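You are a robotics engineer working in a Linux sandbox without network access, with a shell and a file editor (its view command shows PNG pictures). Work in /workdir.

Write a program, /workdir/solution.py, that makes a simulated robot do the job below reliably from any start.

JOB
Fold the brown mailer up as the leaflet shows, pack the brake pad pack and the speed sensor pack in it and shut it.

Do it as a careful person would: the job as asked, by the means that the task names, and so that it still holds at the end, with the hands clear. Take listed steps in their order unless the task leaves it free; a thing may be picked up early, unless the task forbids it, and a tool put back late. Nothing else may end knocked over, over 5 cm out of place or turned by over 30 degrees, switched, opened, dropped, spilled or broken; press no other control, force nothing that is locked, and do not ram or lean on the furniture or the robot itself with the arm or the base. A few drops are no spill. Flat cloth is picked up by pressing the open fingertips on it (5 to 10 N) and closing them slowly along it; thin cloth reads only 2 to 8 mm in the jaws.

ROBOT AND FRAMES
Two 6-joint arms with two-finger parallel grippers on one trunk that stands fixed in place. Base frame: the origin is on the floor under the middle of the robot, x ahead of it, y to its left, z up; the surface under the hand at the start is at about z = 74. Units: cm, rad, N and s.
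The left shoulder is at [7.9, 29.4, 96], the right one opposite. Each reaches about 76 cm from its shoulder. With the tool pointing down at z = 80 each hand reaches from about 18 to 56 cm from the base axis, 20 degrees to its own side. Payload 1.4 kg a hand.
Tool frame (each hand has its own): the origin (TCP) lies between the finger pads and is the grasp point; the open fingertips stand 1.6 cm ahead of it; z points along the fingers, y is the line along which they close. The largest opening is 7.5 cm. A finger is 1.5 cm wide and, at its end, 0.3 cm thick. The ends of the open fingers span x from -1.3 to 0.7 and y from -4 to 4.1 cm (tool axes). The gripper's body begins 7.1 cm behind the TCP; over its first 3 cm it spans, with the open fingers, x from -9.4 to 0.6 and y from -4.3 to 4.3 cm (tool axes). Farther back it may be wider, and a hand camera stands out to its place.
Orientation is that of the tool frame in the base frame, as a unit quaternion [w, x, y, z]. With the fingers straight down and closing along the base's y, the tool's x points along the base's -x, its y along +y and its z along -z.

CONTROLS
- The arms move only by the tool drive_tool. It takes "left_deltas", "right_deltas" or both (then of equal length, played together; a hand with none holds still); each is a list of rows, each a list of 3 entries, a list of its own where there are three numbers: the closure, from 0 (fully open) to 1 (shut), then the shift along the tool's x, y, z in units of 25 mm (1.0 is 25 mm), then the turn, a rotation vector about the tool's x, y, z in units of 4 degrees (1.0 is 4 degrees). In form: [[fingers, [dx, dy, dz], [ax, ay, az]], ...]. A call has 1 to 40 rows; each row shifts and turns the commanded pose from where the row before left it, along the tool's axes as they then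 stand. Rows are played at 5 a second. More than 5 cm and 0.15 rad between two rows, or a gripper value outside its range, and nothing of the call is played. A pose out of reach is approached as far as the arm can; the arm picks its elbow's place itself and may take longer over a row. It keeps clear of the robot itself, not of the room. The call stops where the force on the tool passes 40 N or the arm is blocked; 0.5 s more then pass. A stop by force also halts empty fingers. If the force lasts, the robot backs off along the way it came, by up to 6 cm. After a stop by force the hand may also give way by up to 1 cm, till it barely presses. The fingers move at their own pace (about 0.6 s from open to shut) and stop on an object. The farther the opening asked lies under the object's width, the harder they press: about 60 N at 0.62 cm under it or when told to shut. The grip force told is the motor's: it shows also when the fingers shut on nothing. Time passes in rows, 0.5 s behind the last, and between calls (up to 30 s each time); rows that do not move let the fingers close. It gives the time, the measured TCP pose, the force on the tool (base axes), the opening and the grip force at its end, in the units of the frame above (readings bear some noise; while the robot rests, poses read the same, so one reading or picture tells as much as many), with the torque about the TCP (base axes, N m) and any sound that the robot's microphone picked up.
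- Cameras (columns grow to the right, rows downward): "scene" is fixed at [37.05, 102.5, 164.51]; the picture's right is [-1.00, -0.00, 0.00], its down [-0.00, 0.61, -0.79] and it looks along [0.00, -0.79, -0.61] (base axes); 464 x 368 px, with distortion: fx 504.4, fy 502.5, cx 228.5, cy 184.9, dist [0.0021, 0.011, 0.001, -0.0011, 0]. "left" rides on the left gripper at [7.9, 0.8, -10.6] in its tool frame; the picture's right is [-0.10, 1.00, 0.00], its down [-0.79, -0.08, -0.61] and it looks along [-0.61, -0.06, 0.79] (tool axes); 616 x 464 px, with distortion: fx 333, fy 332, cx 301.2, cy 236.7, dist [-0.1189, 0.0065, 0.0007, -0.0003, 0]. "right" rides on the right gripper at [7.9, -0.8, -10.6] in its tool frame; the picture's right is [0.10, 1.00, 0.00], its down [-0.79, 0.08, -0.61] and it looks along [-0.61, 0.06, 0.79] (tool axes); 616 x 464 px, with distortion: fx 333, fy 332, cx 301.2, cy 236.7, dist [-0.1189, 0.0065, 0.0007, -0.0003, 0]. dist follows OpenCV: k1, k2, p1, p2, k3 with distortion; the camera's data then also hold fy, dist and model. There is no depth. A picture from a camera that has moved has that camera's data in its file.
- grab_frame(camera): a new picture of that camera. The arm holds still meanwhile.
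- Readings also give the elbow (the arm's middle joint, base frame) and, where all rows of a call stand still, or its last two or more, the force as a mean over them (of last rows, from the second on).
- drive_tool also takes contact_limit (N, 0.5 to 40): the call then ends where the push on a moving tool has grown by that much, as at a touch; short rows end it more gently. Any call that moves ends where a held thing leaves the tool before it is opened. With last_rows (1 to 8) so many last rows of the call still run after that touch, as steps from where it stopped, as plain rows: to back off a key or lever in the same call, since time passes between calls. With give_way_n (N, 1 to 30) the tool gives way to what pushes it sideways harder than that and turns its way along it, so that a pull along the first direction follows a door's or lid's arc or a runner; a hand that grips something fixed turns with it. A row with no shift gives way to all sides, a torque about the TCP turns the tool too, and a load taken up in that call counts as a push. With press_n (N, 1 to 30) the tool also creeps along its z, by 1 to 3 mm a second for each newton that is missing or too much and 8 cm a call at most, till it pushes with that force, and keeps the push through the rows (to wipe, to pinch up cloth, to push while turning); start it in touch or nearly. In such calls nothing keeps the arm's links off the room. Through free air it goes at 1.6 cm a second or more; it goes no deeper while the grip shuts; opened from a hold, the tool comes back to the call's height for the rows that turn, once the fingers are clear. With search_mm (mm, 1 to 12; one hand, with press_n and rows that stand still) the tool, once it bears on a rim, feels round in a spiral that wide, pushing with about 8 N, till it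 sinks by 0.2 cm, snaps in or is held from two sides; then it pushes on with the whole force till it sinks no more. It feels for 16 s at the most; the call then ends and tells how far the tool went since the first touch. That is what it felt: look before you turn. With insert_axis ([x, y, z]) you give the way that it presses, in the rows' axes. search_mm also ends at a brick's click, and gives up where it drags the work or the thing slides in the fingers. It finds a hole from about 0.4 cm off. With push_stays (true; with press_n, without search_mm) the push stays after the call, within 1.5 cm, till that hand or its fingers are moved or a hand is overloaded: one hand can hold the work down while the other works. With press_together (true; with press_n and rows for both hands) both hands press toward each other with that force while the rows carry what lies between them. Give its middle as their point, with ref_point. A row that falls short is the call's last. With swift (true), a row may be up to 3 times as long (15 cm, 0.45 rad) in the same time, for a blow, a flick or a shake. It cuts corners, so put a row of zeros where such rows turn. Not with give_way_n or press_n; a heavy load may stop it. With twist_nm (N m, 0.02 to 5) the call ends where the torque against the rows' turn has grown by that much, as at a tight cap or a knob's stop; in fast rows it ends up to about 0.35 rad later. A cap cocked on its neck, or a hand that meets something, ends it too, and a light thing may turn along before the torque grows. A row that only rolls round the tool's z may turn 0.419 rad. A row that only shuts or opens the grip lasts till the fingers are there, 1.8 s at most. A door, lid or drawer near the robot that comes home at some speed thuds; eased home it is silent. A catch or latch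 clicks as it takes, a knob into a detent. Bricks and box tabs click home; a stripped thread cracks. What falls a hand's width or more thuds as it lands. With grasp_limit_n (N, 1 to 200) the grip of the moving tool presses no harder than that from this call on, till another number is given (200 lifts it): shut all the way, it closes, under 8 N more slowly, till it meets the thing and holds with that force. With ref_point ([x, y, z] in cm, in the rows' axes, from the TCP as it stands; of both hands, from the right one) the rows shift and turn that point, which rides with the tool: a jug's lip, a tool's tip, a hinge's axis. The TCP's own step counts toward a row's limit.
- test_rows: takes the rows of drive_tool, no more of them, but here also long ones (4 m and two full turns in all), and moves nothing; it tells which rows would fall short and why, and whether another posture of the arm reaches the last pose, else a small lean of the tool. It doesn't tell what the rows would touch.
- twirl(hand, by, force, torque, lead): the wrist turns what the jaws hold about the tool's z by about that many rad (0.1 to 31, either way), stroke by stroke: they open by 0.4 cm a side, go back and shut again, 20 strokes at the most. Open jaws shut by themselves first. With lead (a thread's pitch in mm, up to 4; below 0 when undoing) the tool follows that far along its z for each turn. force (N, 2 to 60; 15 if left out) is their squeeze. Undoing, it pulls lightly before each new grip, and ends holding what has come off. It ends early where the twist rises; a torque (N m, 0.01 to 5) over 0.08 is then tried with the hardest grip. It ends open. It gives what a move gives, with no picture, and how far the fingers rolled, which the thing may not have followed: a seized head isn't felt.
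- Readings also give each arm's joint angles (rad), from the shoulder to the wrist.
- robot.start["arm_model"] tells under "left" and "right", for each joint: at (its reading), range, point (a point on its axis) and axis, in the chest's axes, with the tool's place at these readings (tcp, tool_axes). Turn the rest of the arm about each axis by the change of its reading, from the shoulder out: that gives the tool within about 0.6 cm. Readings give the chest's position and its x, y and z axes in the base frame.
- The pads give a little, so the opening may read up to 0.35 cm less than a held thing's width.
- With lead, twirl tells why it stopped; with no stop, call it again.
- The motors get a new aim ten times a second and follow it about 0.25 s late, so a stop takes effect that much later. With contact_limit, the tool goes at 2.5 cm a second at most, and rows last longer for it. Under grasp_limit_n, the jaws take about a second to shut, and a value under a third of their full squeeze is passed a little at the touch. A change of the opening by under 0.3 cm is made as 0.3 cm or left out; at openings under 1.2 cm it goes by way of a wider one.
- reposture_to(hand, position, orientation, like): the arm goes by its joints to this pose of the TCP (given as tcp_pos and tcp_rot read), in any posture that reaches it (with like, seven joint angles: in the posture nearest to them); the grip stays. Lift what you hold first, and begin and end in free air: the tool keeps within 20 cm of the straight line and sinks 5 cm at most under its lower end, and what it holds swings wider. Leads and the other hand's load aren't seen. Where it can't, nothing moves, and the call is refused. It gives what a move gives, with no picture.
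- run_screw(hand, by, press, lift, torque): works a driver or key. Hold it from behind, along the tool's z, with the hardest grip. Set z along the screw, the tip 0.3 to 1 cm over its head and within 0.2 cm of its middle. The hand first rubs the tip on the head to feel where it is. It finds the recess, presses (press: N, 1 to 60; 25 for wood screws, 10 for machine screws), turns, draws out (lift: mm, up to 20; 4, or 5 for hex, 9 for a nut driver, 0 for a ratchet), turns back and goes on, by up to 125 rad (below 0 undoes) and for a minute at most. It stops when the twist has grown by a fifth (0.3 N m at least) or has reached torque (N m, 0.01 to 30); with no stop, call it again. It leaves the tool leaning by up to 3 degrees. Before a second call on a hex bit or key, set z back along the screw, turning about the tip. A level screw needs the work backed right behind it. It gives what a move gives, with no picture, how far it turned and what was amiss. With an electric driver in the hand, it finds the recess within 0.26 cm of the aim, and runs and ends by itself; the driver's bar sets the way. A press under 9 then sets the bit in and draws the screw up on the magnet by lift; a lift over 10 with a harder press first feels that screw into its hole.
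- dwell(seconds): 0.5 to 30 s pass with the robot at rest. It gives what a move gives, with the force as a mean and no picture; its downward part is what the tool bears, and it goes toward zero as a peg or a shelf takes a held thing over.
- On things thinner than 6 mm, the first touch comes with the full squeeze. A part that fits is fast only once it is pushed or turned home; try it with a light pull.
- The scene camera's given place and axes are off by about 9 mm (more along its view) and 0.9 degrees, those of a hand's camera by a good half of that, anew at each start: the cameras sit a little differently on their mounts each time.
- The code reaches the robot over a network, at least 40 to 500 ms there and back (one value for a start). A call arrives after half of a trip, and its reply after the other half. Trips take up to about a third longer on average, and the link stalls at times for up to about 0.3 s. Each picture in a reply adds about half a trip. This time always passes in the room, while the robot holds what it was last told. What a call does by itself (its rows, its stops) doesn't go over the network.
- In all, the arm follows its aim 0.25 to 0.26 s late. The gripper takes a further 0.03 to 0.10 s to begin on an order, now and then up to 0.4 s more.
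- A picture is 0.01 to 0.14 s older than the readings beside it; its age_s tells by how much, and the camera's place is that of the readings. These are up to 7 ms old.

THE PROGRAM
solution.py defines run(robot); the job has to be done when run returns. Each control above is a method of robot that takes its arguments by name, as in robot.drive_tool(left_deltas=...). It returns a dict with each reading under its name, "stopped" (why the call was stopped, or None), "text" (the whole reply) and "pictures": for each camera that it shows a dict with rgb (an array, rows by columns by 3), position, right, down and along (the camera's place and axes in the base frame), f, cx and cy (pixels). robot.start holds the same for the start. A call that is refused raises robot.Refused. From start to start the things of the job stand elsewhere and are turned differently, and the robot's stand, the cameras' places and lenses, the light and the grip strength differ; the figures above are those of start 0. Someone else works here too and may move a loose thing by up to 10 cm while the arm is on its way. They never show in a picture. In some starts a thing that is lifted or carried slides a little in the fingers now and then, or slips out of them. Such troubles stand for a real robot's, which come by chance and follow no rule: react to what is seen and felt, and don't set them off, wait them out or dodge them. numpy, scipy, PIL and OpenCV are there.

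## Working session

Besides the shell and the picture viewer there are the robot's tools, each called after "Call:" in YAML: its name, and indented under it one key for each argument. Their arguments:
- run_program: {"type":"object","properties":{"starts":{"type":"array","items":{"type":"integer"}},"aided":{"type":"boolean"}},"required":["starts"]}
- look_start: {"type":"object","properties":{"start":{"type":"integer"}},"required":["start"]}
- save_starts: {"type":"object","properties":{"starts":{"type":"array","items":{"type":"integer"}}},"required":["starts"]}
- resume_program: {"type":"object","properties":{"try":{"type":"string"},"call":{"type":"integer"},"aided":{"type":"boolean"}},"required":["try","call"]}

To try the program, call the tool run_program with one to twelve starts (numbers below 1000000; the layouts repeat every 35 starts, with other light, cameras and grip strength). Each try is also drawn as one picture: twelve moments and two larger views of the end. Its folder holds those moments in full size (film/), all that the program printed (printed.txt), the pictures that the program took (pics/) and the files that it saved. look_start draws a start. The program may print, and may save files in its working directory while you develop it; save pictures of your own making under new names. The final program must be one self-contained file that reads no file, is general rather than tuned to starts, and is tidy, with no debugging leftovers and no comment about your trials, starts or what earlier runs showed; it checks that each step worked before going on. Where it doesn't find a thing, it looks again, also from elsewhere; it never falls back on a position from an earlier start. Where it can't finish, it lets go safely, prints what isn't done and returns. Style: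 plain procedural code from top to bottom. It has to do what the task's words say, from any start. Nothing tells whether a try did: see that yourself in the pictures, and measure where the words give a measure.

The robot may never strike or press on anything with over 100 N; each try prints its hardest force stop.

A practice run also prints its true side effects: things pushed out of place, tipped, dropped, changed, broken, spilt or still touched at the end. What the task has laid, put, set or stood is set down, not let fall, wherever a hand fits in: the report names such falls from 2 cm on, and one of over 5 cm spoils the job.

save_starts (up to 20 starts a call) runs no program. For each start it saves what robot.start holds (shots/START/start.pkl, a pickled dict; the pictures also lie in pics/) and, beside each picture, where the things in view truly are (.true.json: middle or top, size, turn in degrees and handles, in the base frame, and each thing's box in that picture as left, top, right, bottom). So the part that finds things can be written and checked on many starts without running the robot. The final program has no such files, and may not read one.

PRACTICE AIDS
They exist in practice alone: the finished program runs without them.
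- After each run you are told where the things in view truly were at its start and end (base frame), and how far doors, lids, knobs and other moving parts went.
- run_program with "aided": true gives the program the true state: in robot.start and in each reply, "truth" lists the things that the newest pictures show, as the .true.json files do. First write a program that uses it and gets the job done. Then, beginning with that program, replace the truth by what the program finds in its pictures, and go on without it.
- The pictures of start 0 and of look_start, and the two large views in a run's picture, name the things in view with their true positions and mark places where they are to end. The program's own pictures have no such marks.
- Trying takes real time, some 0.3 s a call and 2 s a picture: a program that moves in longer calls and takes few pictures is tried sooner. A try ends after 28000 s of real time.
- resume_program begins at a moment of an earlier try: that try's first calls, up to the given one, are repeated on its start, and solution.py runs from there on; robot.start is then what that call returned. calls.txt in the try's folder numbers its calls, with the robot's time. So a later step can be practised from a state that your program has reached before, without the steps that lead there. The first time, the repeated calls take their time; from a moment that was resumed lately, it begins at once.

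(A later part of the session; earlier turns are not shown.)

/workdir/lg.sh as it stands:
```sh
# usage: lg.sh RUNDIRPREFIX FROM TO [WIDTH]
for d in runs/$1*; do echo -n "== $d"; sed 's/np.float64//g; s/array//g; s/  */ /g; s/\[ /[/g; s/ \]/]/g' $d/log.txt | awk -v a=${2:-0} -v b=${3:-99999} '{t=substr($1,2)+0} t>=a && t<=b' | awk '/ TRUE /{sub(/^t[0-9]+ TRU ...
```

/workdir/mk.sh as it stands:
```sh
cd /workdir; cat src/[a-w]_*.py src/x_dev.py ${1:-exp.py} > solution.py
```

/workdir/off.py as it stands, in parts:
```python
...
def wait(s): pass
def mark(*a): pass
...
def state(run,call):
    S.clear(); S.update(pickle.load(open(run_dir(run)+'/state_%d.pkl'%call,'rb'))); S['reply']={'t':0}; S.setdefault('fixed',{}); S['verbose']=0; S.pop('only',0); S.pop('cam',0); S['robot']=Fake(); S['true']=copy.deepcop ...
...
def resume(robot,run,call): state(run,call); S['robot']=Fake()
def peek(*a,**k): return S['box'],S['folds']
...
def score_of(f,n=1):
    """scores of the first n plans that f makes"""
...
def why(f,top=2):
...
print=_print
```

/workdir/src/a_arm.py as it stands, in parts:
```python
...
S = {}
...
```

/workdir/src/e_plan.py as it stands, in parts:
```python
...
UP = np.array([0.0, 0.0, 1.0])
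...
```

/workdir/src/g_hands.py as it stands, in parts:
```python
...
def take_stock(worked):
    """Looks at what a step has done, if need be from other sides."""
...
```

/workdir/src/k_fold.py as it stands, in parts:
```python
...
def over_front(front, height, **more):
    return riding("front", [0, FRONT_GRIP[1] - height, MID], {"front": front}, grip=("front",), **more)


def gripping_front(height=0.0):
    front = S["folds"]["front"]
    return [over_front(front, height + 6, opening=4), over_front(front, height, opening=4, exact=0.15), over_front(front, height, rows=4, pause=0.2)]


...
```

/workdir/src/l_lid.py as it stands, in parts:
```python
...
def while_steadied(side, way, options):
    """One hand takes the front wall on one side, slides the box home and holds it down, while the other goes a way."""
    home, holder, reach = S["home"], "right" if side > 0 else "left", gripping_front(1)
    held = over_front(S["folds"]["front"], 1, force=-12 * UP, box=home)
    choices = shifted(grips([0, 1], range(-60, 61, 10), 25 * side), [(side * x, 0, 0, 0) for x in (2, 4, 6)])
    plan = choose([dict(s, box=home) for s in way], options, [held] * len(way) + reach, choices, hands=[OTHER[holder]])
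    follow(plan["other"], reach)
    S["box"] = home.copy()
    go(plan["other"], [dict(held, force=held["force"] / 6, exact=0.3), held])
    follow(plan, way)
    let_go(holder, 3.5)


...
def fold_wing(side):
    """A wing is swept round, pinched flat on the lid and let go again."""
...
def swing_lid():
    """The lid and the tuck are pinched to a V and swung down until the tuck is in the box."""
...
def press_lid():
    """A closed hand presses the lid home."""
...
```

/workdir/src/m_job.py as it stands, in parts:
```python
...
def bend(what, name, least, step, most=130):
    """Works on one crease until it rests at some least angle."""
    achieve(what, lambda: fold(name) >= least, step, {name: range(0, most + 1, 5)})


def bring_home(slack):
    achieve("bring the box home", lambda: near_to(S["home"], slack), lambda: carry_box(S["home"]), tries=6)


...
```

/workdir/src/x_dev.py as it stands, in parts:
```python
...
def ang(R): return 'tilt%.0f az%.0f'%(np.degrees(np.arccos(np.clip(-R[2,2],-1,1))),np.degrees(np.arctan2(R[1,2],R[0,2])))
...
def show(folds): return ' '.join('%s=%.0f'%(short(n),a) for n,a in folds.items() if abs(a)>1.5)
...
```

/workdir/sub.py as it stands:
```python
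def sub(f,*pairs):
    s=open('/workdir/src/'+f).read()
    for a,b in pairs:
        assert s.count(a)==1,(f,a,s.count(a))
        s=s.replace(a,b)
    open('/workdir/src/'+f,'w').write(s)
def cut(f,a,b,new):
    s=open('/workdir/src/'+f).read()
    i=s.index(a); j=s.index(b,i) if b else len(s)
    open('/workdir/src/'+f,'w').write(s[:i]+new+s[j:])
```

```bash
cd /workdir; cat src/f_cam.py src/h_find.py
```

```text
# ---------------------------------------------------------------- cameras

BRAKE, SENSOR = "brake pad pack", "speed sensor pack"
PACKS = {BRAKE: np.array([7.5, 4.8, 1.7]), SENSOR: np.array([8.5, 4.5, 1.7])}


def project(view, points):
    d = (np.asarray(points, float) - view["p"]) @ view["R"]
    depth = np.maximum(d[..., 2], 1e-3)
    x, y = d[..., 0] / depth, d[..., 1] / depth
    k1, k2, p1, p2 = view["dist"][:4]
    r2 = np.minimum(x * x + y * y, 2.6)
    k = 1 + k1 * r2 + k2 * r2 * r2
    u = view["f"] * (x * k + 2 * p1 * x * y + p2 * (r2 + 2 * x * x)) + view["cx"]
    v = view["fy"] * (y * k + p1 * (r2 + 2 * y * y) + 2 * p2 * x * y) + view["cy"]
    return np.clip(np.stack([u, v], -1), -1e4, 1e4)


def rays_through(view, uv):
    """The rays through pixels, in the camera's axes."""
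    lens = np.array([[view["f"], 0, view["cx"]], [0, view["fy"], view["cy"]], [0, 0, 1.0]])
    flat = cv2.undistortPoints(np.asarray(uv, float).reshape(-1, 1, 2), lens, view["dist"])[:, 0]
    return np.c_[flat, np.ones(len(flat))]


def sample(image, uv, outside=0.0):
    uv = np.asarray(uv, np.float32)
    if not uv.size:
        return uv[..., 0]
    return cv2.remap(image, uv[..., 0], uv[..., 1], cv2.INTER_LINEAR, borderValue=outside).reshape(uv.shape[:-1])


def mount(hand, errors):
    """The hand camera's place and axes in the tool frame."""
    along = unit([-0.609, -0.059 * SIDE[hand], 0.791])
    R = frame(along, [-0.097 * SIDE[hand], 0.995, 0.0])
    return np.array([7.9, 0.8 * SIDE[hand], -10.6]) + errors[6:9], spin(errors[9:12]) @ R


def camera_pose(view, errors):
    p, R = true_pose(view["hand"], view["q"], view["lag"], errors)
    at, axes = mount(view["hand"], errors)
    return p + R @ at, R @ axes


def arms_in(view):
    """Where the hand's own fingers and the other arm hide things in a picture."""
    hand, other = view["hand"], S[OTHER[view["hand"]]]
    at, axes = mount(hand, S[hand]["errors"])
    p, R = forward(hand, view["q"])
    own = (dict(view, p=p + R @ at, R=R @ axes), *arm_balls(hand, view["q"], view["opening"]), 0.3, LIMBS[:3])
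    others = (view, *arm_balls(OTHER[hand], other["q"] + deflection(other["q"], other["errors"]), other["opening"]), 1.0, LIMBS)
    mask, angles = np.zeros(view["layers"].shape[1:], np.uint8), np.arange(8) * np.pi / 4
    for eye, centres, radii, margin, limbs in (own, others):
        ring = np.c_[np.cos(angles), np.sin(angles)] @ eye["R"][:, :2].T
        for limb in limbs:
            limb = limb[(centres[limb] - eye["p"]) @ eye["R"][:, 2] > 3]
            if len(limb):
                uv = project(eye, centres[limb, None] + (radii[limb, None, None] + margin) * ring)
                cv2.fillConvexPoly(mask, cv2.convexHull(uv.reshape(-1, 2).astype(np.int32)), 1)
    return mask


def view_of(hand, picture):
    """A picture as layers of light, yellow and red, with the arm's posture and what the arms hide."""
    arm = S[hand]
    image = np.log(cv2.GaussianBlur(np.asarray(picture["rgb"], np.float32), (0, 0), 0.7) + 8)
    view = {"hand": hand, "q": arm["q"], "lag": arm["lag"], "opening": arm["opening"],
            "layers": np.stack([image.mean(2), image[..., 1] - image[..., 2], image[..., 0] - image[..., 1]]),
            "f": picture["f"], "fy": picture.get("fy", picture["f"]), "cx": picture["cx"], "cy": picture["cy"],
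            "dist": np.array(picture.get("dist", [0.0] * 5), float)}
    coarse = view["layers"][:, ::4, ::4]
    arm["whites"].append(np.median(coarse[:, coarse[0] >= np.percentile(coarse[0], 85)], axis=1))
    view["p"], view["R"] = camera_pose(view, arm["errors"])
    view["hidden"] = arms_in(view)
    return developed(view)


def developed(view):
    """Sets a view's colours against the table's white, and marks where it shows card."""
    whites = np.array(S[view["hand"]]["whites"])
    white = np.median(whites[whites[:, 0] > whites[:, 0].max() - 0.4], axis=0)
    light, yellow, red = view["layers"] - white[:, None, None]
    card = np.clip(yellow / 0.3, 0, 1) * ((red > -0.03) & (red < 0.65))
    paints = {BRAKE: opened((red - yellow > 0.33) & (light > -1.8), 2), SENSOR: opened((yellow < -0.25) & (red < -0.1), 2)}
    hidden = np.any([view["hidden"]] + [hull_of(largest(grown(paint, 7))) | grown(paint, 7) for paint in paints.values()], 0)
    clear = (~hidden | (cv2.erode(card, np.ones((3, 3))) > 0.6)).astype(np.float32)
    grid = np.mgrid[4:light.shape[1]:9, 4:light.shape[0]:9].reshape(2, -1).T
    votes = np.clip(3 * sample(card, grid) - 1.5, -0.5, 0.5) * sample(clear, grid)
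    view["p"], view["R"] = camera_pose(view, S[view["hand"]]["errors"])
    return dict(view, light=light, yellow=yellow, red=red, card=card, paints=paints, clear=clear,
                rays=rays_through(view, grid[votes != 0]), votes=votes[votes != 0])


def look(hand):
    """A view from a hand's camera, once its arm is at rest."""
    for _ in range(3):
        picture = listen(S["robot"].grab_frame(camera=hand))["pictures"][hand]
        p, R = forward(hand, S[hand]["q"])
        if np.linalg.norm(picture["position"] - p - R @ mount(hand, ERROR_MEAN)[0]) < 0.45:
            break
        wait(0.6)
    return view_of(hand, picture)


# ---------------------------------------------------------------- following the mailer in the pictures

def bounds_table():
    """The planes that bound the panels (owner, normal, limit), and points along their edges (owner, place, two normals)."""
    planes, edges = [], []
    for k, panel in enumerate(PANELS.values()):
        planes += [(k, *normal, 0, limit) for normal, limit in zip(panel["normals"], panel["limits"])]
        planes += [(k, 0, 0, 1, 2 * MID), (k, 0, 0, -1, 0)]
        for a, b, normal in zip(panel["corners"], np.roll(panel["corners"], -1, 0), panel["normals"]):
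            count = int(np.linalg.norm(b - a) / 0.7)
            edges += [(k, *(a + (b - a) * (i + 0.5) / count), MID + face * MID, *normal, 0, 0, 0, face) for i in range(count) for face in (1, -1)]
    return np.array(planes), np.array(edges)


PLANES, EDGES = bounds_table()
LINEAGE = np.eye(len(PANELS))
for _index, _panel in enumerate(PANELS.values()):
    if _panel["parent"]:
        LINEAGE[_index] += LINEAGE[list(PANELS).index(_panel["parent"])]
FOLDS = slice(3, 3 + len(PANELS))
ERRORS = {hand: slice(FOLDS.stop + k * len(ERROR_MEAN), FOLDS.stop + (k + 1) * len(ERROR_MEAN)) for k, hand in enumerate(HANDS)}
# How far joints and camera may be off in one picture alone, and how far an arm's errors may change between two looks.
JITTER = np.r_[0.001 + 0.5 * BACKLASH, [0.03] * 3, [0.0005] * 3]
DRIFT = np.r_[[0.0015] * 6, [0.0001] * 10, [0.05] * 3, [0.0001] * 3]


def placed(box, folds):
    """The panels' turns and shifts in the base frame."""
    origin, B = box_frame(box)
    places = list(folded(folds).values())[1:]
    return B @ np.array([R for R, _ in places]), origin + np.array([t for _, t in places]) @ B.T


def first_hits(eye, rays, R, t):
    """Which panel each ray from the eye meets first (-1: none), and at what multiple of its length."""
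    owner = PLANES[:, 0].astype(int)
    normals = np.einsum("pij,pj->pi", R[owner], PLANES[:, 1:4])
    slope = (normals @ rays.T + 1e-12).astype(np.float32)
    at = (PLANES[:, 4] + ((t[owner] - eye) * normals).sum(1)).astype(np.float32)[:, None] / slope
    spans = [(np.where(slope[owner == k] < 0, at[owner == k], 0).max(0), np.where(slope[owner == k] < 0, 1e9, at[owner == k]).min(0)) for k in range(len(R))]
    depth = np.array([np.where(enter < leave, enter, 1e9) for enter, leave in spans])
    return np.where(depth.min(0) < 1e9, depth.argmin(0), -1), depth.min(0)


def seen_edges(view, R, t):
    """The points of the panels' edges that should show in a picture."""
    owner = EDGES[:, 0].astype(int)
    points, side, face = np.einsum("nij,nkj->kni", R[owner], EDGES[:, 1:].reshape(-1, 3, 3))
    points = points + t[owner]
    rays, along, uv = points - view["p"], np.cross(side, face), project(view, points)
    out = np.cross(along, rays)
    keep = ((side * rays).sum(1) * (face * rays).sum(1) < 0) & (np.linalg.norm(out, axis=1) > 0.3 * np.linalg.norm(rays, axis=1))
    keep &= (rays @ view["R"][:, 2] > 3) & (sample(view["clear"], uv) > 0.9)
    out *= (np.sign((out * (side + face)).sum(1)) / np.linalg.norm(out, axis=1))[:, None]
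    owner, points, rays, along, uv, out = [a[keep] for a in (owner, points, rays, along, uv, out)]
    pixel = rays @ view["R"][:, 2:] / view["f"]
    inside = first_hits(view["p"], rays - 0.7 * pixel * out, R, t)[0]
    outside, beyond = first_hits(view["p"], rays + (3 * pixel + 0.1) * out, R, t)
    level = (np.abs((R[outside, :, 2] * R[owner, :, 2]).sum(1)) > 0.9) & (np.abs(((points - t[outside]) * R[outside, :, 2]).sum(1) - MID) < 0.6)
    keep = (inside == owner) & ((outside < 0) | (~level & ((beyond - 1) * np.linalg.norm(rays, axis=1) > -0.8)))
    across = (project(view, points + 0.01 * along) - uv)[:, ::-1] * [1, -1]
    across /= np.linalg.norm(across, axis=1)[:, None]
    gain = ((project(view, points + 0.01 * out) - uv) * across).sum(1)[:, None] / 0.01
    edges = dict(owner=owner, points=points, uv=uv, across=across * np.sign(gain), pull=out * np.abs(gain), rim=outside < 0)
    return {key: value[keep] for key, value in edges.items()}


def find_edges(view, edges, span):
    """How many pixels off its place each edge is found within a span, and how plain it is (0 to 1)."""
    steps = np.linspace(-1, 1, 33) * np.reshape(span, (-1, 1))
    half = np.maximum(1.5, np.reshape(span, (-1, 1)) / 16)
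    inner, outer = [edges["uv"][:, None] + (steps + shift)[..., None] * edges["across"][:, None] for shift in (-half, half)]
    card, clear = sample(view["card"], inner), sample(view["clear"], 2 * outer - inner) * sample(view["clear"], inner)
    rim = card - sample(view["card"], outer)
    shade = np.abs(sample(view["light"], inner) - sample(view["light"], outer)) * card * sample(view["card"], outer)
    plain = np.where(edges["rim"][:, None], rim, np.tanh(shade / 0.25)) * clear
    best = (plain * np.exp(-np.linspace(-1, 1, 33) ** 2)).argmax(1)[:, None]
    top, steps = np.take_along_axis(plain, best, 1), np.broadcast_to(steps, plain.shape)
    weight = np.maximum(plain - 0.6 * top, 1e-9) * (np.abs(steps - np.take_along_axis(steps, best, 1)) < 1.6 * half)
    return (weight * steps).sum(1) / weight.sum(1), np.clip(top[:, 0], 0, 1)


def likeness(views, box, folds, fine=True):
    """How well a state of the mailer explains some pictures."""
    R, t = placed(box, folds)
    total = 0.0
    for view in views:
        pick = slice(None, None, 1 if fine else 4)
        total += view["votes"][pick] @ (first_hits(view["p"], view["rays"][pick] @ view["R"].T, R, t)[0] >= 0)
        if fine:
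            total += (find_edges(view, seen_edges(view, R, t), 2.5)[1] - 0.4).sum()
    return total


def belief():
    return np.r_[S["box"], [S["folds"][name] for name in PANELS], S["left"]["errors"], S["right"]["errors"]]


def believe(x, spread):
    S.update(box=x[:3].copy(), folds={name: max(angle, -25 * ("ear" in name)) for name, angle in zip(PANELS, x[FOLDS])}, spread=spread)
    for hand in HANDS:
        S[hand]["errors"] = x[ERRORS[hand]].copy()


def slopes(view, errors, edges, box, R, t):
    """How the edges move in a picture with the mailer's pose, its folds and the arm's errors."""
    pull, points = edges["pull"], edges["points"]
    if "slopes" not in view:
        moved = [camera_pose(view, errors + 1e-4 * e) for e in np.eye(len(errors))]
        view["slopes"] = np.array([np.r_[p - view["p"], unspin(axes @ view["R"].T)] for p, axes in moved]).T / 1e-4
    hinges = t + np.einsum("kij,kj->ki", R, [panel["crease"] for panel in PANELS.values()])
    axes = np.einsum("kij,kj->ki", R, [panel["axis"] for panel in PANELS.values()])
    by_fold = np.einsum("nki,ki->nk", np.cross(points[:, None] - hinges, pull[:, None]), axes) * LINEAGE[edges["owner"]]
    by_heading = np.cross(points - box_frame(box)[0], pull)[:, 2]
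    return np.c_[pull[:, :2], np.radians(np.c_[by_heading, by_fold])], -np.c_[pull, np.cross(points - view["p"], pull)] @ view["slopes"]


def fit(views, start, spread):
    """Fits the mailer and the arms' errors to the edges in some pictures, from a belief and its spread.

    Gives the new belief, its spread, and the share of the mailer's outline that was found in its place.
    """
    size = len(start)
    prior = np.diag(np.r_[np.zeros(size), np.tile(JITTER, len(views))] ** 2)
    prior[:size, :size] = spread
    weights, change = np.linalg.inv(prior), np.zeros(len(prior))
    for shrink in (1, 0.55, 0.3, 0.15, 0.07, 0, 0):
        x = start + change[:size]
        R, t = placed(x[:3], dict(zip(PANELS, x[FOLDS])))
        rows = []
        for k, view in enumerate(views):
            own = slice(size + len(JITTER) * k, size + len(JITTER) * (k + 1))
            errors = x[ERRORS[view["hand"]]].copy()
            errors[:len(JITTER)] += change[own]
            view["p"], view["R"] = camera_pose(view, errors)
            edges = seen_edges(view, R, t)
            J = np.zeros((len(edges["rim"]), len(prior)))
            J[:, :FOLDS.stop], by_error = slopes(view, errors, edges, x[:3], R, t)
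            J[:, ERRORS[view["hand"]]], J[:, own] = by_error, by_error[:, :len(JITTER)]
            span = np.maximum(shrink * np.minimum(2.5 * np.sqrt(((J @ prior) * J).sum(1)), 60), 3.5)
            off, plain = find_edges(view, edges, span)
            noise = np.hypot(np.maximum(0.7, span / 4), 0.06 * np.linalg.norm(edges["pull"], axis=1)) * np.where(edges["rim"], 1, 1.8)
            rows.append(np.c_[off, noise, (plain > 0.3) & (edges["rim"] | (span < 8)), edges["rim"], J])
        rows = np.concatenate(rows)
        (off, noise, used, rim), J = rows[:, :4].T, rows[:, 4:]
        step = np.zeros(len(prior))
        for _ in range(4):
            w = used / (noise ** 2 + (off - J @ step) ** 2) / 4
            information = J.T @ (J * w[:, None]) + weights
            step = np.linalg.solve(information, J.T @ (w * off) - weights @ change)
        change += step
    found = (rim * used * (np.abs(off - J @ step) < 2 * noise)).sum()
    return start + change[:size], np.linalg.inv(information)[:size, :size], found / (rim.sum() + 10)


def loosened(stir, worked=()):
    """The belief's spread after the mailer may have been stirred, and some creases have been worked."""
    bends = [0.05 if name in S["fixed"] else 0.2 if name == "base" else stir * min(0.4 + S["folds"][name] / 8, 3) for name in PANELS]
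    spread = S["spread"] + np.diag(np.r_[stir * np.array([0.7, 0.7, 2.5]), bends, DRIFT, DRIFT] ** 2)
    for creases in worked:
        together = 10.0 * np.isin(list(PANELS), creases)
        spread[FOLDS, FOLDS] += np.outer(together, together)
    return spread


def fix(angles):
    """Notes creases that can no longer move."""
    S["fixed"].update(angles)
    S["folds"].update(angles)
    for name in angles:
        k = FOLDS.start + list(PANELS).index(name)
        S["spread"][k] = S["spread"][:, k] = 0


def searched(views, x):
    """The belief with the mailer wherever, near its last place, it covers the most card in some pictures."""
    x, folds = x.copy(), dict(zip(PANELS, x[FOLDS]))
    for step, reach in ((np.array([3.5, 3.5, 15]), (4, 4, 2)), (np.array([1.2, 1.2, 5]), (2, 2, 2))):
        boxes = x[:3] + step * (np.array(list(np.ndindex(*[2 * n + 1 for n in reach]))) - reach)
        x[:3] = max(boxes, key=lambda box: likeness(views, box, folds, fine=False))
    return x


def track(views, worked=None, stir=1.0):
    """Updates the belief from some pictures; each crease that was worked is sought among some angles. Says whether they fit."""
    worked = {creases: angles for creases, angles in (worked or {}).items() if creases not in S["fixed"]}
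    start, spread = belief(), loosened(stir, worked)
    for lost in (False, True):
        if lost:
            for view in views:
                view["p"], view["R"] = camera_pose(view, S[view["hand"]]["errors"])
            start, spread = searched(views, start), loosened(2.0, worked)
        x, after, share = fit(views, start, spread)
        if any(len(angles) for angles in worked.values()):
            folds = dict(zip(PANELS, x[FOLDS]))
            for creases, angles in worked.items():
                names = np.atleast_1d(creases).tolist()
                trials = [folds] + [dict(folds, **dict(zip(names, np.broadcast_to(angle, len(names))))) for angle in angles]
                folds = max(trials, key=lambda trial: likeness(views, x[:3], trial))
            x, after, share = fit(views, np.r_[x[:3], list(folds.values()), start[FOLDS.stop:]], spread)
        S["share"] = share
        if share > 0.6:
            believe(x, after)
            return True
    return False


FINGER_ENDS = np.array([[0.45, -3.9, TIP], [0.45, 3.9, TIP]])


def fit_fingers(hand, views):
    """Corrects the camera's place on a hand by where the open fingers end in its pictures, in which only they stay dark."""
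    def ends_at(errors):
        return project(dict(views[0], **dict(zip("pR", mount(hand, errors)))), FINGER_ENDS).ravel()

    gray, ends = np.exp(np.percentile([view["light"] for view in views], 90, axis=0)).astype(np.float32), []
    for u, v in ends_at(ERROR_MEAN).reshape(2, 2).astype(int):
        patch = cv2.resize(gray[v - 55:v + 75, u - 55:u + 55], None, fx=4, fy=4)
        ground, finger = np.percentile(patch, [70, 4])
        mask = cv2.morphologyEx((patch < finger + 0.45 * (ground - finger)).astype(np.uint8), cv2.MORPH_OPEN, np.ones((9, 9)))
        _, labels, stats, _ = cv2.connectedComponentsWithStats(mask)
        rows, columns = np.nonzero(labels == 1 + stats[1:, 4].argmax())
        ends += [u - 55.5 + (columns[rows < rows.min() + 10].mean() + 0.5) / 4, v - 55.5 + rows.min() / 4]
    errors, spread, J = S[hand]["errors"], S["spread"], np.zeros((4, len(S["spread"])))
    J[:, ERRORS[hand]] = np.array([ends_at(errors + 1e-4 * e) - ends_at(errors) for e in np.eye(len(errors))]).T / 1e-4
    gain = spread @ J.T @ np.linalg.inv(J @ spread @ J.T + 0.6 ** 2 * np.eye(4))
    believe(belief() + gain @ (ends - ends_at(errors)), spread - gain @ J @ spread)


# ---------------------------------------------------------------- finding things

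def from_above(views):
    """Maps of the table's plane: light, yellow, red, card, and whether it was seen."""
    total = np.zeros((5,) + GRID.shape[:2])
    for view in views:
        uv, rays = project(view, GRID), GRID - view["p"]
        ahead = rays @ view["R"][:, 2] > 0.55 * np.linalg.norm(rays, axis=-1)
        weight = ahead * (sample(view["clear"], uv) > 0.99) * (40 / np.linalg.norm(rays, axis=-1)) ** 6
        total += weight * np.array([sample(view[layer], uv) for layer in ("light", "yellow", "red", "card")] + [1 + 0 * weight])
    return total / (total[4] + 1e-9)


def look_round(headings):
    """Views from high up; each arm turns outward through some headings for as long as it sees the table go on."""
    def high(hand, heading, pitch):
        return posture_stop(hand, [heading, -0.2 * pitch, 1.68 - 0.6 * pitch, 1.46 - 0.2 * pitch, 0, 0])

    for hand in sorted(HANDS, key=lambda hand: SIDE[hand] * pose_of(hand)[0][1]):
        travel(hand, high(hand, headings[0], 0))
    views = []
    for hand in HANDS:
        for k, heading in enumerate(headings):
            ahead = ([6, 30] + np.outer(range(25, 50), [np.cos(heading), np.sin(heading)])) * [1, SIDE[hand]]
            light, _, _, _, seen = from_above(views)
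            if k and np.mean(((light > -0.9) * seen)[cell(ahead)]) < 0.25:
                break
            for pitch in (0.36, 0) if k % 2 else (0, 0.36):
                travel(hand, high(hand, heading, pitch))
                views.append(look(hand))
    return [developed(view) for view in views]


def find_blank(views):
    """The pose at which the flat blank's shape covers the most card, and how well it matches there."""
    _, _, _, card, seen = from_above(views)
    votes, found = (np.clip(4 * card - 2, -1, 1) * seen).astype(np.float32), []
    for heading in range(-180, 180, 4):
        shape = np.zeros((260, 260), np.float32)
        for panel in PANELS.values():
            corners = panel["corners"] @ turn("z", heading)[:2, :2].T
            cv2.fillPoly(shape, [(4 * corners[:, ::-1] + 130).astype(np.int32)], 1)
        shape = cv2.resize(shape, (65, 65), interpolation=cv2.INTER_AREA)
        match = cv2.filter2D(votes, -1, shape, borderType=cv2.BORDER_CONSTANT) / shape.sum()
        found.append((match.max(), *GRID.reshape(-1, 3)[match.argmax(), :2], heading))
    return np.array(max(found)[1:]), max(found)[0]


def map_table(views):
    """Notes how far each place is inside the table's edge, and how far from things that are no part of the job."""
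    light, yellow, red, _, seen = from_above(views)
    blank = np.min([gap for _, gap in gaps_to_card(to_mailer(GRID), FLAT)], 0) < 2.5
    plain = (light > -0.5) & (seen > 0.5) & (np.hypot(yellow, red) < 0.09)
    S["inside"] = -distance_out(hull_of(largest(opened(plain | blank & (yellow > 0.2), 5))))
    foreign = opened(~blank & (yellow > 0.12) & (yellow > red), 2)
    count, labels = cv2.connectedComponents(grown(foreign, 13).astype(np.uint8))
    things = [hull_of(foreign & (labels == k)) for k in range(1, count) if foreign[labels == k].sum() > 40]
    S["apart"] = distance_out(np.any(things + [0 * blank], 0)) - 4


def sight_pack(name, view, floor=TABLE, slack=0.1):
    """A pack's pose from the outline of its colour in a view, with by how many cm that misses."""
    pixels = np.argwhere(view["paints"][name])[:, ::-1]
    if len(pixels) < 40:
        return {"miss": 99}
    rays = rays_through(view, pixels) @ view["R"].T
    places = view["p"] + rays * ((floor + 1.5 - view["p"][2]) / np.minimum(rays[:, 2:], -0.01))
    near = (np.linalg.norm(places - view["p"], axis=1) < 90) & ((S["inside"][cell(places)] > -3) | (floor > TABLE))
    near &= near.any() and np.linalg.norm(places - np.median(places[near], 0), axis=1) < 9
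    if near.sum() < 40:
        return {"miss": 99}
    ways = np.array([np.cos(np.arange(24) * np.pi / 12), np.sin(np.arange(24) * np.pi / 12)])
    extent, middle = (pixels[near] @ ways).max(0) - 0.4, places[near].mean(0)
    pixel, sights = np.linalg.norm(middle - view["p"]) / view["f"], []

    def misses(x, size):
        corners = (np.array(list(np.ndindex(2, 2, 2))) - [0.5, 0.5, 0]) * size @ turn("z", x[3]).T + x[:3]
        return np.r_[((project(view, corners) @ ways).max(0) - extent) * pixel, 0.2 * (x[2] - floor) / slack]

    for size in (PACKS[name], PACKS[name][[0, 2, 1]]):
        for yaw in (0, 60, 120):
            best = least_squares(misses, [*middle[:2], floor, yaw], x_scale=[1, 1, 1, 15], max_nfev=15, args=(size,))
            sights.append({"at": best.x[:3], "yaw": best.x[3], "size": size, "miss": np.sqrt(np.mean(best.fun ** 2)) + pixel + 0.1 * (size[2] > 2)})
    return min(sights, key=lambda sight: sight["miss"])


def note_pack(name, views):
    """Notes where a pack lies, if one of some views shows it well; else it counts as lost."""
    sight = min([sight_pack(name, view) for view in views], key=lambda sight: sight["miss"])
    S["packs"].pop(name, None)
    if sight["miss"] < 0.8:
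        S["packs"][name] = sight
    return name in S["packs"]


SWEEPS = ((-0.8, -0.05, 0.7), (-0.45, 0.3, 1.05, 1.8))


def survey():
    """Finds the blank, the table and the packs, and with the blank as a gauge the arms' errors."""
    views, unknown = [], S["spread"]
    for headings in SWEEPS:
        views += look_round(headings)
        S["box"], match = find_blank(views)
        S["spread"] = unknown
        if match > 0.35 and track(views, stir=2.5):
            for hand in HANDS:
                fit_fingers(hand, [view for view in views if view["hand"] == hand])
            views = [developed(view) for view in views]
            map_table(views)
            if all([note_pack(name, views) for name in PACKS]):
                return
        S["box"] = np.array([200.0, 0, 0])
    raise Hitch("could not find the mailer and both packs")
```

```bash
cd /workdir; cat > t.py <<'E'
exec(open('/workdir/off.py').read())
state('098_start3',622)
print(S['box'],S['home'],show(S['folds']))
why(lambda: fold_wing(-1))
state('098_start3',622)
why(lambda: fold_wing(1))
E
python3 t.py; sh lg.sh 098 0 9999 200 | tail -50
```

```text
[ 43.6  -0.1 -89.2] [ 42.   0. -90.] front=89 back=90 lid=3 tuck=98 fe+=90 be+=90 wing+=33 outer+=90 top+=82 inner+=98 fe-=90 be-=90 outer-=90 top-=82 inner-=98
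 left 0.85 tilt90 az-30 | 1:1.0 wing-/fing; 7:joint1.0 q[ 0.2 -1.   1.9]; 8:joint0.8 q[ 0.2 -1.   1.9]; 9:joint0.8 q[ 0.2 -1.   1.9]; 10:joint1.1 q[ 0.3 -1.   1.9]
 left 0.70 tilt90 az-40 | 1:0.7 wing-/fing
 other:
 right -0.22 tilt90 az140 | 0:-0.2 tuck/body; 1:-0.2 tuck/body; 2:-0.2 tuck/body; 3:-0.2 tuck/body; 4:-0.2 tuck/body; 5:-0.2 tuck/body; 6:-0.2 tuck/body; 7:-0.2 tuck/body; 8:-0.2 tuck/body; 9:-0.2 tuck/body; 10:-0.2 tuck/body; 11:-0.2 tuck/body; 12:-0.2 tuck/body; 13:-0.2 tuck/body; 14:-0.1 tuck/fing; 15:-0.2 tuck/body; 16:-0.2 tuck/body
 right 1.03 tilt90 az-140 | 5:joint1.3 q[ 0.4  0.8 -1.8]; 6:joint1.1 q[ 0.4  0.8 -1.9]; 7:joint1.0 q[ 0.4  0.8 -1.9]; 8:joint1.0 q[ 0.4  0.8 -1.9]; 9:joint1.2 q[ 0.4  0.8 -1.8]
 right 0.85 tilt90 az-150 | 6:joint1.0 q[ 0.2  1.  -1.9]; 7:joint0.8 q[ 0.2  1.  -1.9]; 8:joint0.8 q[ 0.2  1.  -1.9]; 9:joint1.1 q[ 0.3  1.  -1.9]
 other:
 left -0.22 tilt90 az40 | 0:-0.2 tuck/body; 1:-0.2 tuck/body; 2:-0.2 tuck/body; 3:-0.2 tuck/body; 4:-0.2 tuck/body; 5:-0.2 tuck/body; 6:-0.2 tuck/body; 7:-0.2 tuck/body; 8:-0.2 tuck/body; 9:-0.2 tuck/body; 10:-0.2 tuck/body; 11:-0.2 tuck/body; 12:-0.2 tuck/body; 13:-0.1 tuck/fing; 14:-0.2 tuck/body; 15:-0.2 tuck/body
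== runs/098_start3
t1044 plan right 0.92 [4. 0. 0.] tilt90 az-150 | [-4. 0. 0.] tilt90 az50
t1056 obs541 lr 0.90 [42.2 -0.9 -92.1] err[0.5 -0.7 -1.] 
t1074 obs551 r 0.64 [42. -0. -88.5] err[0.6 -0.7 -0.3] wing+=34/37 
t1109 obs566 lr 0.90 [42. 0.2 -89.1] err[0.6 -0.6 -1.] wing+=34/37 tuck=31/37  M566
t1109 plan left 1.00 [-4. 0. 0.] tilt0 az0 
t1120 obs570 lr 0.94 [42.1 0.1 -89.3] err[0.6 -0.6 -1.1] tuck=33/37 wing+=34/37 
t1142 obs577 lr 0.90 [43.6 -0.1 -88.9] err[0.5 -0.6 -1.] wing+=34/37 tuck=63/65  M577
t1142 plan left 1.00 [0. 0. 0.] tilt30 az0 
t1153 obs581 lr 0.91 [43.5 -0.1 -88.9] err[0.4 -0.6 -1.1] wing+=33/37 
t1155 [0. 5. 19.4] l tip [0. 4.8 19.4] F [7.3 10.6 2.7] op 4.61 0.1 => [43.1 0.4 -87.8] front=90 back=90 tuck=65 fe+?=90 be+?=90 wing+=37 outer+=90 top+=80 inner+=99 fe-?=90 be-=90 outer-?=89 top-=83 
t1156 [-0. 3.6 17.] l tip [-0.1 3.8 17.1] F [5.5 12.1 3.9] op 4.61 0.0 => [43.1 0.4 -87.9] lid=5 tuck=94
t1161 [-0. 3. 15.2] l tip [-0.1 2.8 14.8] F [1.1 -0.7 -1.5] op 4.3 0.0 => [43.1 0.4 -87.8] lid=8 tuck=120
t1163 [-0. 2.9 14.1] l tip [-0.1 3. 14.6] F [4.3 10. 5.5] op 2.4 1.5 => [43.1 0.4 -87.8] tuck=138
t1164 [-0. 3.3 13.7] l tip [0. 3.8 14.4] F [3.2 7.9 7.] op 1.39 3.3 => [43.1 0.4 -87.8] tuck=162
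t1167 STOP row 3 (left hand): the held thing left the tool 
t1168 [-0. 3.7 13.5] l tip [0.1 3.9 14.4] F [-2.5 -2.1 4.4] op 0.77 4.1 => [43.8 0.4 -87.4] back=91 lid=12 tuck=169
t1170 [-0. 3.7 13.5] l tip [0.2 3.7 14.3] F [-3.1 -4.7 4.7] op 0.5 52.8 => [43.9 0.4 -87.7] tuck=172
t1171 [-0. 3.2 14.3] l tip [0.1 3.3 14.6] F [-5.5 -11.3 -1.5] op 3.0 1.2 => [43.2 0.4 -88.3] lid=5 tuck=138
t1172 [-0. 2.9 15.5] l tip [0. 3.1 15.2] F [-4.1 -7.3 -4.3] op 4.61 0.5 => [43.3 0.5 -88.3] lid=3 tuck=117
t1174 [-0. 3.7 17.3] l tip [0.3 3.6 17.4] F [-5.2 -12.8 -3.] op 4.61 0.0 => [43.3 0.5 -88.4] tuck=100
t1176 [-0. 3.7 21.3] l tip [0.3 3.6 21.2] F [-5. -13. -5.4] op 4.61 0.0 => [43.3 0.5 -88.4] 
t1185 obs622 lr 0.95 [43.6 -0.1 -89.2] err[0.4 -0.6 -0.7] wing+=33/37 tuck=98/100  M622
t1185 ! fold a wing: the hands find no room for this
t1185 obs624 lr 0.95 [43.6 -0.2 -89.2] err[0.3 -0.6 -0.8] wing+=33/37 wing-=0/0  M624
t1185 ! fold a wing: the hands find no room for this
t1185 obs626 lr 0.94 [43.5 -0.2 -89.2] err[0.3 -0.6 -0.8] wing+=33/37 wing-=0/0  M626
t1185 ! fold a wing: the hands find no room for this
t1185 obs628 lr 0.94 [43.5 -0.2 -89.2] err[0.2 -0.6 -0.8] wing+=33/37 wing-=0/0  M628
t1185 ! fold a wing: the hands find no room for this
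t1185 obs630 lr 0.94 [43.5 -0.1 -89.2] err[0.2 -0.6 -0.8] wing+=33/37 wing-=0/0  M630
```

```bash
cd /workdir; cat > t.py <<'E'
exec(open('/workdir/sub.py').read())
sub('l_lid.py',('''    home, holder, reach = S["home"], "right" if side > 0 else "left", gripping_front(1)
    held = over_front(S["folds"]["front"], 1, force=-12 * UP, box=home)
''','''    home, holder, reach = S["home"], "right" if side > 0 else "left", [dict(s, sway=0.0) for s in gripping_front(1)]
    held = over_front(S["folds"]["front"], 1, force=-12 * UP, box=home, sway=0.0)
'''))
exec(open('/workdir/off.py').read())
for side in (-1,1):
    state('098_start3',622)
    why(lambda: fold_wing(side),1)
    state('098_start3',622)
    for p in score_of(lambda: fold_wing(side)): print(p['score'],ang(p['axes']),p['other']['shift'],ang(p['other']['axes']))
E
python3 t.py; sh lg.sh 092_start3 1040 1330 160 | head -40
```

```text
 left 0.85 tilt90 az-30 | 1:1.0 wing-/fing; 7:joint1.0 q[ 0.2 -1.   1.9]; 8:joint0.8 q[ 0.2 -1.   1.9]; 9:joint0.8 q[ 0.2 -1.   1.9]; 10:joint1.1 q[ 0.3 -1.   1.9]
 other:
 right 1.62 tilt90 az90 | 0:1.6 tuck/body; 1:1.6 tuck/body; 2:1.6 tuck/body; 3:1.6 tuck/body; 4:1.6 tuck/body; 5:1.6 tuck/body; 6:1.6 tuck/body; 7:1.6 tuck/body; 8:1.6 tuck/body; 9:1.6 tuck/body; 10:1.6 tuck/body; 11:1.6 tuck/body; 12:1.6 tuck/body; 13:1.6 tuck/body; 14:1.8 tuck/body; 15:1.6 tuck/body; 16:1.6 tuck/body
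0.8474190671782635 tilt90 az-30 [6. 0. 0.] tilt90 az100
 right 1.03 tilt90 az-140 | 5:joint1.3 q[ 0.4  0.8 -1.8]; 6:joint1.1 q[ 0.4  0.8 -1.9]; 7:joint1.0 q[ 0.4  0.8 -1.9]; 8:joint1.0 q[ 0.4  0.8 -1.9]; 9:joint1.2 q[ 0.4  0.8 -1.8]
 other:
 left 1.62 tilt90 az90 | 0:1.6 tuck/body; 1:1.6 tuck/body; 2:1.6 tuck/body; 3:1.6 tuck/body; 4:1.6 tuck/body; 5:1.6 tuck/body; 6:1.6 tuck/body; 7:1.6 tuck/body; 8:1.6 tuck/body; 9:1.6 tuck/body; 10:1.6 tuck/body; 11:1.6 tuck/body; 12:1.6 tuck/body; 13:1.8 tuck/body; 14:1.6 tuck/body; 15:1.6 tuck/body
1.0 tilt90 az-140 [-6.  0.  0.] tilt90 az80
== runs/092_start3
t1042 pack speed (([41.1, -5. , 73.7]), -4, (1.7), (0.57)) ([40.5, -3.6, 75.1], 179.0)
t1042 obs536 lr 0.88 [42.3 -0.8 -92.1] err[0.6 -0.6 -1.] wing+=34/38  M536
t1042 DONE pack_both front=89 back=90 fe+=90 be+=90 wing+=34 outer+=90 top+=82 inner+=98 fe-=90 be-=90 outer-=90 top-=82 inner-=98 M536
t1042 plan left 0.84 [0. 0. 0.] tilt90 az-30 | [4. 0. 0.] tilt90 az110
t1052 obs539 lr 0.90 [42.2 -0.7 -92.1] err[0.5 -0.5 -1.1] 
t1063 obs549 l 0.87 [42.2 -0.3 -91.5] err[0.4 -0.5 -1.5] 
t1090 obs561 lr 0.87 [41.1 -0.1 -86.6] err[0.4 -0.7 -1.3] wing-=25/24 wing+=34/37  M561
t1090 plan left 1.00 [0. 0. 0.] tilt90 az-40 | [4. 0. 0.] tilt90 az130
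t1100 obs565 lr 0.81 [41.2 0. -86.3] err[0.5 -0.6 -1.] 
t1114 obs578 l 0.83 [41.7 0.2 -90.8] err[0.5 -0.5 -1.4] 
t1144 obs594 lr 0.94 [41.8 -0.1 -90.9] err[0.5 -0.6 -1.1] wing-=90/93  M594
t1144 plan right 0.94 [0. 0. 0.] tilt90 az-140 | [-2. 0. 0.] tilt90 az60
t1158 obs598 lr 0.83 [41.8 -0.2 -91.] err[0.5 -0.7 -1.2] 
t1168 obs608 r 0.89 [41.8 -0.1 -89.1] err[0.4 -0.8 -0.4] 
t1195 obs623 lr 0.91 [41.9 0.1 -89.3] err[0.5 -0.6 -1.] wing+=18/18  M623
t1195 plan right 0.88 [0. 0. 0.] tilt90 az-140 | [-2. 0. 0.] tilt90 az60
t1208 obs627 lr 0.85 [42. 0. -89.6] err[0.5 -0.7 -1.3] 
t1220 obs637 r 0.85 [41.7 -0. -89.1] err[0.3 -0.7 -0.3] 
t1252 obs653 lr 0.90 [41.9 0.2 -89.6] err[0.3 -0.6 -1.] wing+=100/101 wing-=90/93  M653
t1252 plan right 0.48 [4. 0. 0.] tilt90 az-130 | [-4. 0. 0.] tilt90 az60
t1263 obs656 lr 0.88 [41.8 0.2 -89.6] err[0.3 -0.7 -1.1] wing-=89/93 
t1274 obs666 r 0.84 [42.2 -0. -88.8] err[0.6 -0.8 -0.4] 
t1304 obs681 lr 0.93 [42.1 0.1 -89.2] err[0.3 -0.7 -1.1] wing-=89/93 tuck=28/33  M681
t1304 plan left 1.00 [-4. 0. 0.] tilt0 az0 
t1316 obs685 lr 0.93 [42.2 0.1 -89.3] err[0.5 -0.6 -1.2] tuck=29/33 
```

```bash
cd /workdir; cat > exp.py <<'E'
def run(robot):
    resume(robot,'098_start3',622)
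    S.update(verbose=2,cam=('scene','left'),only='left')
    bend("fold a wing", "wing-", 86, lambda: fold_wing(-1))
    S.update(verbose=2,cam=('scene','right'),only='right')
    bend("fold a wing", "wing+", 86, lambda: fold_wing(1))
    S.update(verbose=0); S.pop('only')
    bring_home(2.0); mark('wings')
    S.update(verbose=3,cam=('scene','right'))
    swing_lid(); S['verbose']=0; take_stock({"lid":range(0,96,5)}); mark('swung')
    press_lid(); take_stock({"lid":range(0,96,5)}); wait(20); peek('a',('left','right'))
E
sh mk.sh
```

```text
(no output)
```

Call:
resume_program:
  try: "098_start3"
  call: 622
  aided: true

```text
start 3: the program ran to its end; ended at 1423 s after 207 calls; force stops 0; side effects: none; picture: runs/099_start3/film.png
truly, at the start (base frame, cm): brown mailer middle [45.9, -7.3, 74.1], turned 99.0 degrees; brake pad pack middle [37.6, 42.4, 74.8], turned -130.0 degrees; brown mailer inside top [45.5, -7.4, 74.3], turned 99.0 degrees; speed sensor pack middle [32.6, -32.7, 74.8], turned -109.0 degrees; brown mailer lid middle [29.2, -10.0, 74.1], turned to -0.0 degrees (shut 90.0, open 0.0); brown mailer left lid wing middle [30.7, -20.2, 74.1], turned to 0.0 degrees (shut 90.0, open 0.0); brown mailer back wall middle [37.4, -8.7, 74.1], turned to -0.0 degrees (shut 90.0, open 0.0); brown mailer tuck flap middle [21.2, -11.3, 74.1], turned to -0.0 degrees (shut 90.0, open 0.0); brown mailer left back ear middle [39.4, -20.0, 74.1], turned to 0.0 degrees (shut 90.0, open 0.0); brown mailer right lid wing middle [27.5, 0.2, 74.1], turned to 0.0 degrees (shut 90.0, open 0.0); brown mailer right back ear middle [35.8, 2.7, 74.1], turned to 0.0 degrees (shut 90.0, open 0.0); brown mailer left outer wall middle [47.8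, -19.4, 74.1], turned to -0.0 degrees (shut 90.0, open 0.0); brown mailer left wall top middle [48.3, -22.6, 74.1], turned to 0.0 degrees (shut 90.0, open 0.0); brown mailer left inner wall middle [48.8, -25.8, 74.1], turned to 0.0 degrees (shut 90.0, open 0.0); brown mailer right outer wall middle [44.0, 4.8, 74.1], turned to -0.0 degrees (shut 90.0, open 0.0); brown mailer front wall middle [54.3, -6.0, 74.1], turned to 0.0 degrees (shut 90.0, open 0.0)
truly, at the end (base frame, cm): brown mailer middle [37.7, 0.8, 74.1], turned -91.0 degrees; brake pad pack middle [37.1, 4.3, 75.1], turned -180.0 degrees; brown mailer inside top [38.1, 0.8, 74.3], turned -91.0 degrees; speed sensor pack middle [37.6, -2.7, 75.1], turned 180.0 degrees; brown mailer left lid wing middle [37.8, 8.8, 82.2], turned to 94.7 degrees (shut 90.0, open 0.0); brown mailer right lid wing middle [37.6, -7.2, 82.2], turned to 95.0 degrees (shut 90.0, open 0.0); brown mailer left wall top middle [37.8, 9.8, 80.0], turned to 83.4 degrees (shut 90.0, open 0.0); brown mailer right wall top middle [37.6, -8.2, 80.0], turned to 79.8 degrees (shut 90.0, open 0.0); brown mailer left outer wall middle [37.8, 10.2, 77.1], turned to 89.6 degrees (shut 90.0, open 0.0); brown mailer right outer wall middle [37.6, -8.5, 77.1], turned to 89.6 degrees (shut 90.0, open 0.0); brown mailer tuck flap middle [33.2, 0.9, 85.8], turned to 81.5 degrees (shut 90.0, open 0.0); brown mailer lid middle [39.2, 0.8, 83.7], turned to 45.8 degrees (shut 90.0, open 0.0); brown mailer front wall middle [32.0, 0.9, 77.0], turned to 89.8 degrees (shut 90.0, open 0.0); brown mailer back wall middle [43.3, 0.7, 77.1], turned to 91.3 degrees (shut 90.0, open 0.0)
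truly, parts that move: brown mailer lid turns from 90 (shut) to 0 (open) degrees: -0 at the start, -2.6 to 81.6 on the way, 45.8 at the end; brown mailer left lid wing turns from 90 (shut) to 0 (open) degrees: 0 at the start, 0 to 172 on the way, 94.7 at the end; brown mailer back wall turns from 90 (shut) to 0 (open) degrees: -0 at the start, -0 to 91.3 on the way, 91.3 at the end; brown mailer tuck flap turns from 90 (shut) to 0 (open) degrees: -0 at the start, -0 to 172 on the way, 81.5 at the end; brown mailer left back ear turns from 90 (shut) to 0 (open) degrees: 0 at the start, 0 to 89.5 on the way, 89.5 at the end; brown mailer right lid wing turns from 90 (shut) to 0 (open) degrees: 0 at the start, 0 to 172 on the way, 95 at the end; brown mailer right back ear turns from 90 (shut) to 0 (open) degrees: 0 at the start, 0 to 89.5 on the way, 89.5 at the end; brown mailer left outer wall turns from 90 (shut) to 0 (open) degrees: -0 at the start, -0 to 89.6 on the way, 89.6 at the end
```

```bash
cd /workdir; sh lg.sh 099 0 9999 190 | sed 's/ F \[[^]]*\]//'
```

```text
== runs/099_start3
t1186 plan left 0.85 [0. 0. 0.] tilt90 az-30 | [6. 0. 0.] tilt90 az100
t1195 obs626 lr 0.93 [43.6 -0.1 -89.] err[0.3 -0.6 -0.6] 
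t1204 obs633 l 0.89 [42.2 -0.2 -91.8] err[0.3 -0.5 -2.] 
t1208 [-11.1 8.7 11.7] l tip [-11.1 8.7 12.] op 3.05 0.0
t1210 [-11.4 5. 11.5] l tip [-11.2 5. 11.6] op 3.02 0.1 => [41.5 0.3 -89.1] front=91 lid=10 tuck?=98 wing-=10
t1211 [-10.5 3.8 11.2] l tip [-10.9 4.3 11.5] op 3.98 0.1 => [41.5 0.3 -89.] back?=94 lid=12 wing-=31
t1212 [-8.9 4.2 11.3] l tip [-9.4 4.9 11.8] op 5.23 0.2 => [41.4 0.3 -88.9] lid=5 wing-=78
t1214 [-7.5 4.6 11.5] l tip [-6.8 4.3 11.7] op 5.23 0.4 => [41.7 0.3 -88.9] front=89 back?=90 lid=-2 wing+?=36 wing-=116
t1218 [-6.1 4.7 11.5] l tip [-6.1 5. 11.5] op 4.25 0.0 => [41.7 0.3 -89.] wing-=133
t1219 [-5.4 4.5 11.4] l tip [-5.9 4.8 11.2] op 2.16 0.7 => [41.7 0.3 -89.] wing-=148
t1221 [-4.9 5.1 11.5] l tip [-5.7 5.1 11.3] op 0.65 5.0 => [41.7 0.2 -89.5] wing-=172
t1222 [-4.9 5.1 11.5] l tip [-5.7 5.2 11.3] op 0.65 5.7 => [41.8 0.2 -89.7] 
t1224 [-5.7 4.8 11.5] l tip [-5.5 4.7 11.2] op 3.58 0.6 => [41.8 0.2 -89.6] wing-=140
t1225 [-7.2 4.7 11.5] l tip [-7.1 4.6 11.2] op 5.18 0.4 => [41.8 0.2 -89.6] wing-=113
t1226 [-8.6 4.6 11.5] l tip [-8.5 4.7 11.4] op 5.18 0.0 => [41.8 0.2 -89.6] wing-=95
t1228 [-13.6 4.6 11.5] l tip [-13.6 4.7 11.5] op 5.18 0.0 => [41.8 0.2 -89.7] wing+=37
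t1243 obs684 lr 0.92 [42.1 -0.5 -90.6] err[0.3 -0.7 -1.] wing-=93/95  M684
t1243 plan right 1.00 [0. 0. 0.] tilt90 az-140 | [-4. 0. 0.] tilt90 az60
t1254 obs688 lr 0.90 [42.1 -0.5 -90.7] err[0.3 -0.7 -1.] 
t1266 obs699 r 0.85 [42. -0.3 -89.1] err[0.3 -0.8 -0.6] 
t1269 [11.6 7. 11.5] r tip [11.6 7.1 11.3] op 3.05 0.0
t1270 [10.5 4.1 11.3] r tip [10.4 3.3 11.1] op 4.03 0.0 => [41.6 0.5 -88.4] lid?=2 wing+=68
t1272 [8.9 4.5 11.4] r tip [8.7 4.4 11.8] op 5.23 0.1 => [41.6 0.5 -88.4] wing+=89 wing-?=93
t1273 [7.5 4.9 11.5] r tip [7.4 5.2 11.8] op 5.23 0.4 => [41.6 0.5 -88.5] wing+=113
t1276 [6.1 5.1 11.5] r tip [6. 5.2 11.6] op 4.25 0.2 => [41.7 0.5 -88.4] wing+=133
t1278 [5.4 4.8 11.5] r tip [6. 5. 11.5] op 2.06 0.5 => [41.7 0.5 -88.4] wing+=147
t1279 [4.9 5.4 11.5] r tip [5.8 5.7 11.5] op 0.6 30.2 => [41.7 0.6 -88.2] wing+=172
t1280 [4.9 5.4 11.5] r tip [5.5 5.7 11.5] op 0.6 53.0 => [41.7 0.6 -88.] 
t1282 [5.7 5.2 11.5] r tip [5.9 5. 11.1] op 3.62 0.1 => [41.7 0.6 -88.1] wing+=136
t1284 [7.2 5. 11.5] r tip [7.3 4.9 11.] op 5.23 0.1 => [41.7 0.6 -88.1] wing+=112
t1285 [8.6 4.9 11.5] r tip [8.8 5. 11.2] op 5.23 0.0 => [41.7 0.6 -88.] wing+=95
t1286 [13.6 4.9 11.5] r tip [13.8 5.1 11.5] op 5.23 0.1 => [41.7 0.6 -88.2] wing-=95
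t1302 obs744 lr 0.94 [42.1 -0.1 -89.2] err[0.4 -0.7 -1.1] wing+=93/95 wing-=91/95  M744 M744
t1302 plan left 0.61 [0. 0. 0.] tilt10 az0 
t1311 obs747 lr 0.92 [42.2 -0.3 -89.5] err[0.5 -0.8 -1.3] 
t1314 [0. 4.8 17.9] l tip [0.2 4.9 17.8] op 4.56 0.0 => [41.7 0.6 -88.2] 
t1316 [-0. 3.4 16.2] l tip [-0. 3.5 16.1] op 4.56 0.0 => [41.7 0.6 -88.2] lid=3 tuck=110
t1321 [-0. 2.2 15.] l tip [0.1 2.3 15.] op 4.56 0.7 => [41.6 0.5 -88.4] lid=6 tuck=116
t1322 [-0. 1.5 14.7] l tip [0.3 2. 15.1] op 2.93 0.9 => [41.2 0.4 -88.7] lid=9 tuck=123
t1327 [-0. -0.5 13.3] l tip [0.2 -0.7 13.3] op 2.9 1.7 => [41.2 0.5 -88.7] lid=29 tuck=128
t1332 [-0. -2. 11.7] l tip [0.2 -1.8 12.1] op 2.64 2.4 => [40.8 0.4 -88.6] lid=36 tuck=135
t1336 [-0. -3. 10.2] l tip [0.2 -3. 10.1] op 2.64 2.7 => [40.7 0.4 -88.6] lid=51
t1341 [0. -3.5 8.9] l tip [0.3 -3.3 9.3] op 2.64 2.2 => [40.8 0.4 -88.5] lid=57 tuck=138
t1345 [0. -3.7 7.9] l tip [0. -3.7 8.1] op 2.64 2.8 => [40.9 0.6 -88.5] lid=68
t1348 [-0. -4.1 7.6] l tip [0.4 -3.7 8.3] op 3.43 2.0 => [41. 0.4 -88.3] lid=65 tuck=122
t1352 [0. -5.2 7.1] l tip [0.4 -4.4 7.3] op 4.85 0.7 => [41.1 0.4 -88.3] lid=73 tuck=102
t1354 [0. -6.2 6.4] l tip [0.3 -5.2 6.2] op 6.5 1.4 => [40.9 0.5 -88.2] lid=82 tuck=99
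t1356 [-0. -6. 7.6] l tip [0.3 -5.6 7.8] op 6.48 0.1 => [40.8 0.5 -88.2] lid=70 tuck=103
t1358 [-0. -6. 14.6] l tip [0.3 -5.8 14.6] op 6.48 0.1 => [40.6 0.3 -88.2] lid=46 tuck=99
t1366 obs815 lr 0.96 [41.1 -0.3 -89.2] err[0.6 -0.7 -1.] tuck=95/99 lid=48/46  M815
t1366 plan left 1.00 [0. 0. 0.] tilt15 az90 
t1377 obs819 lr 0.94 [40.9 -0.3 -89.] err[0.4 -0.7 -0.8] 
t1401 obs826 lr 0.93 [38.2 0.2 -91.9] err[0.4 -0.6 -1.2] lid=47/46  => a [37.7 0.8 -90.7] front=90 back=91 lid=46 tuck=82 fe+?=90 be+?=90 wing+=95 outer+=90 top+=80 inner+?=98 fe-?=90 be-?=9
```

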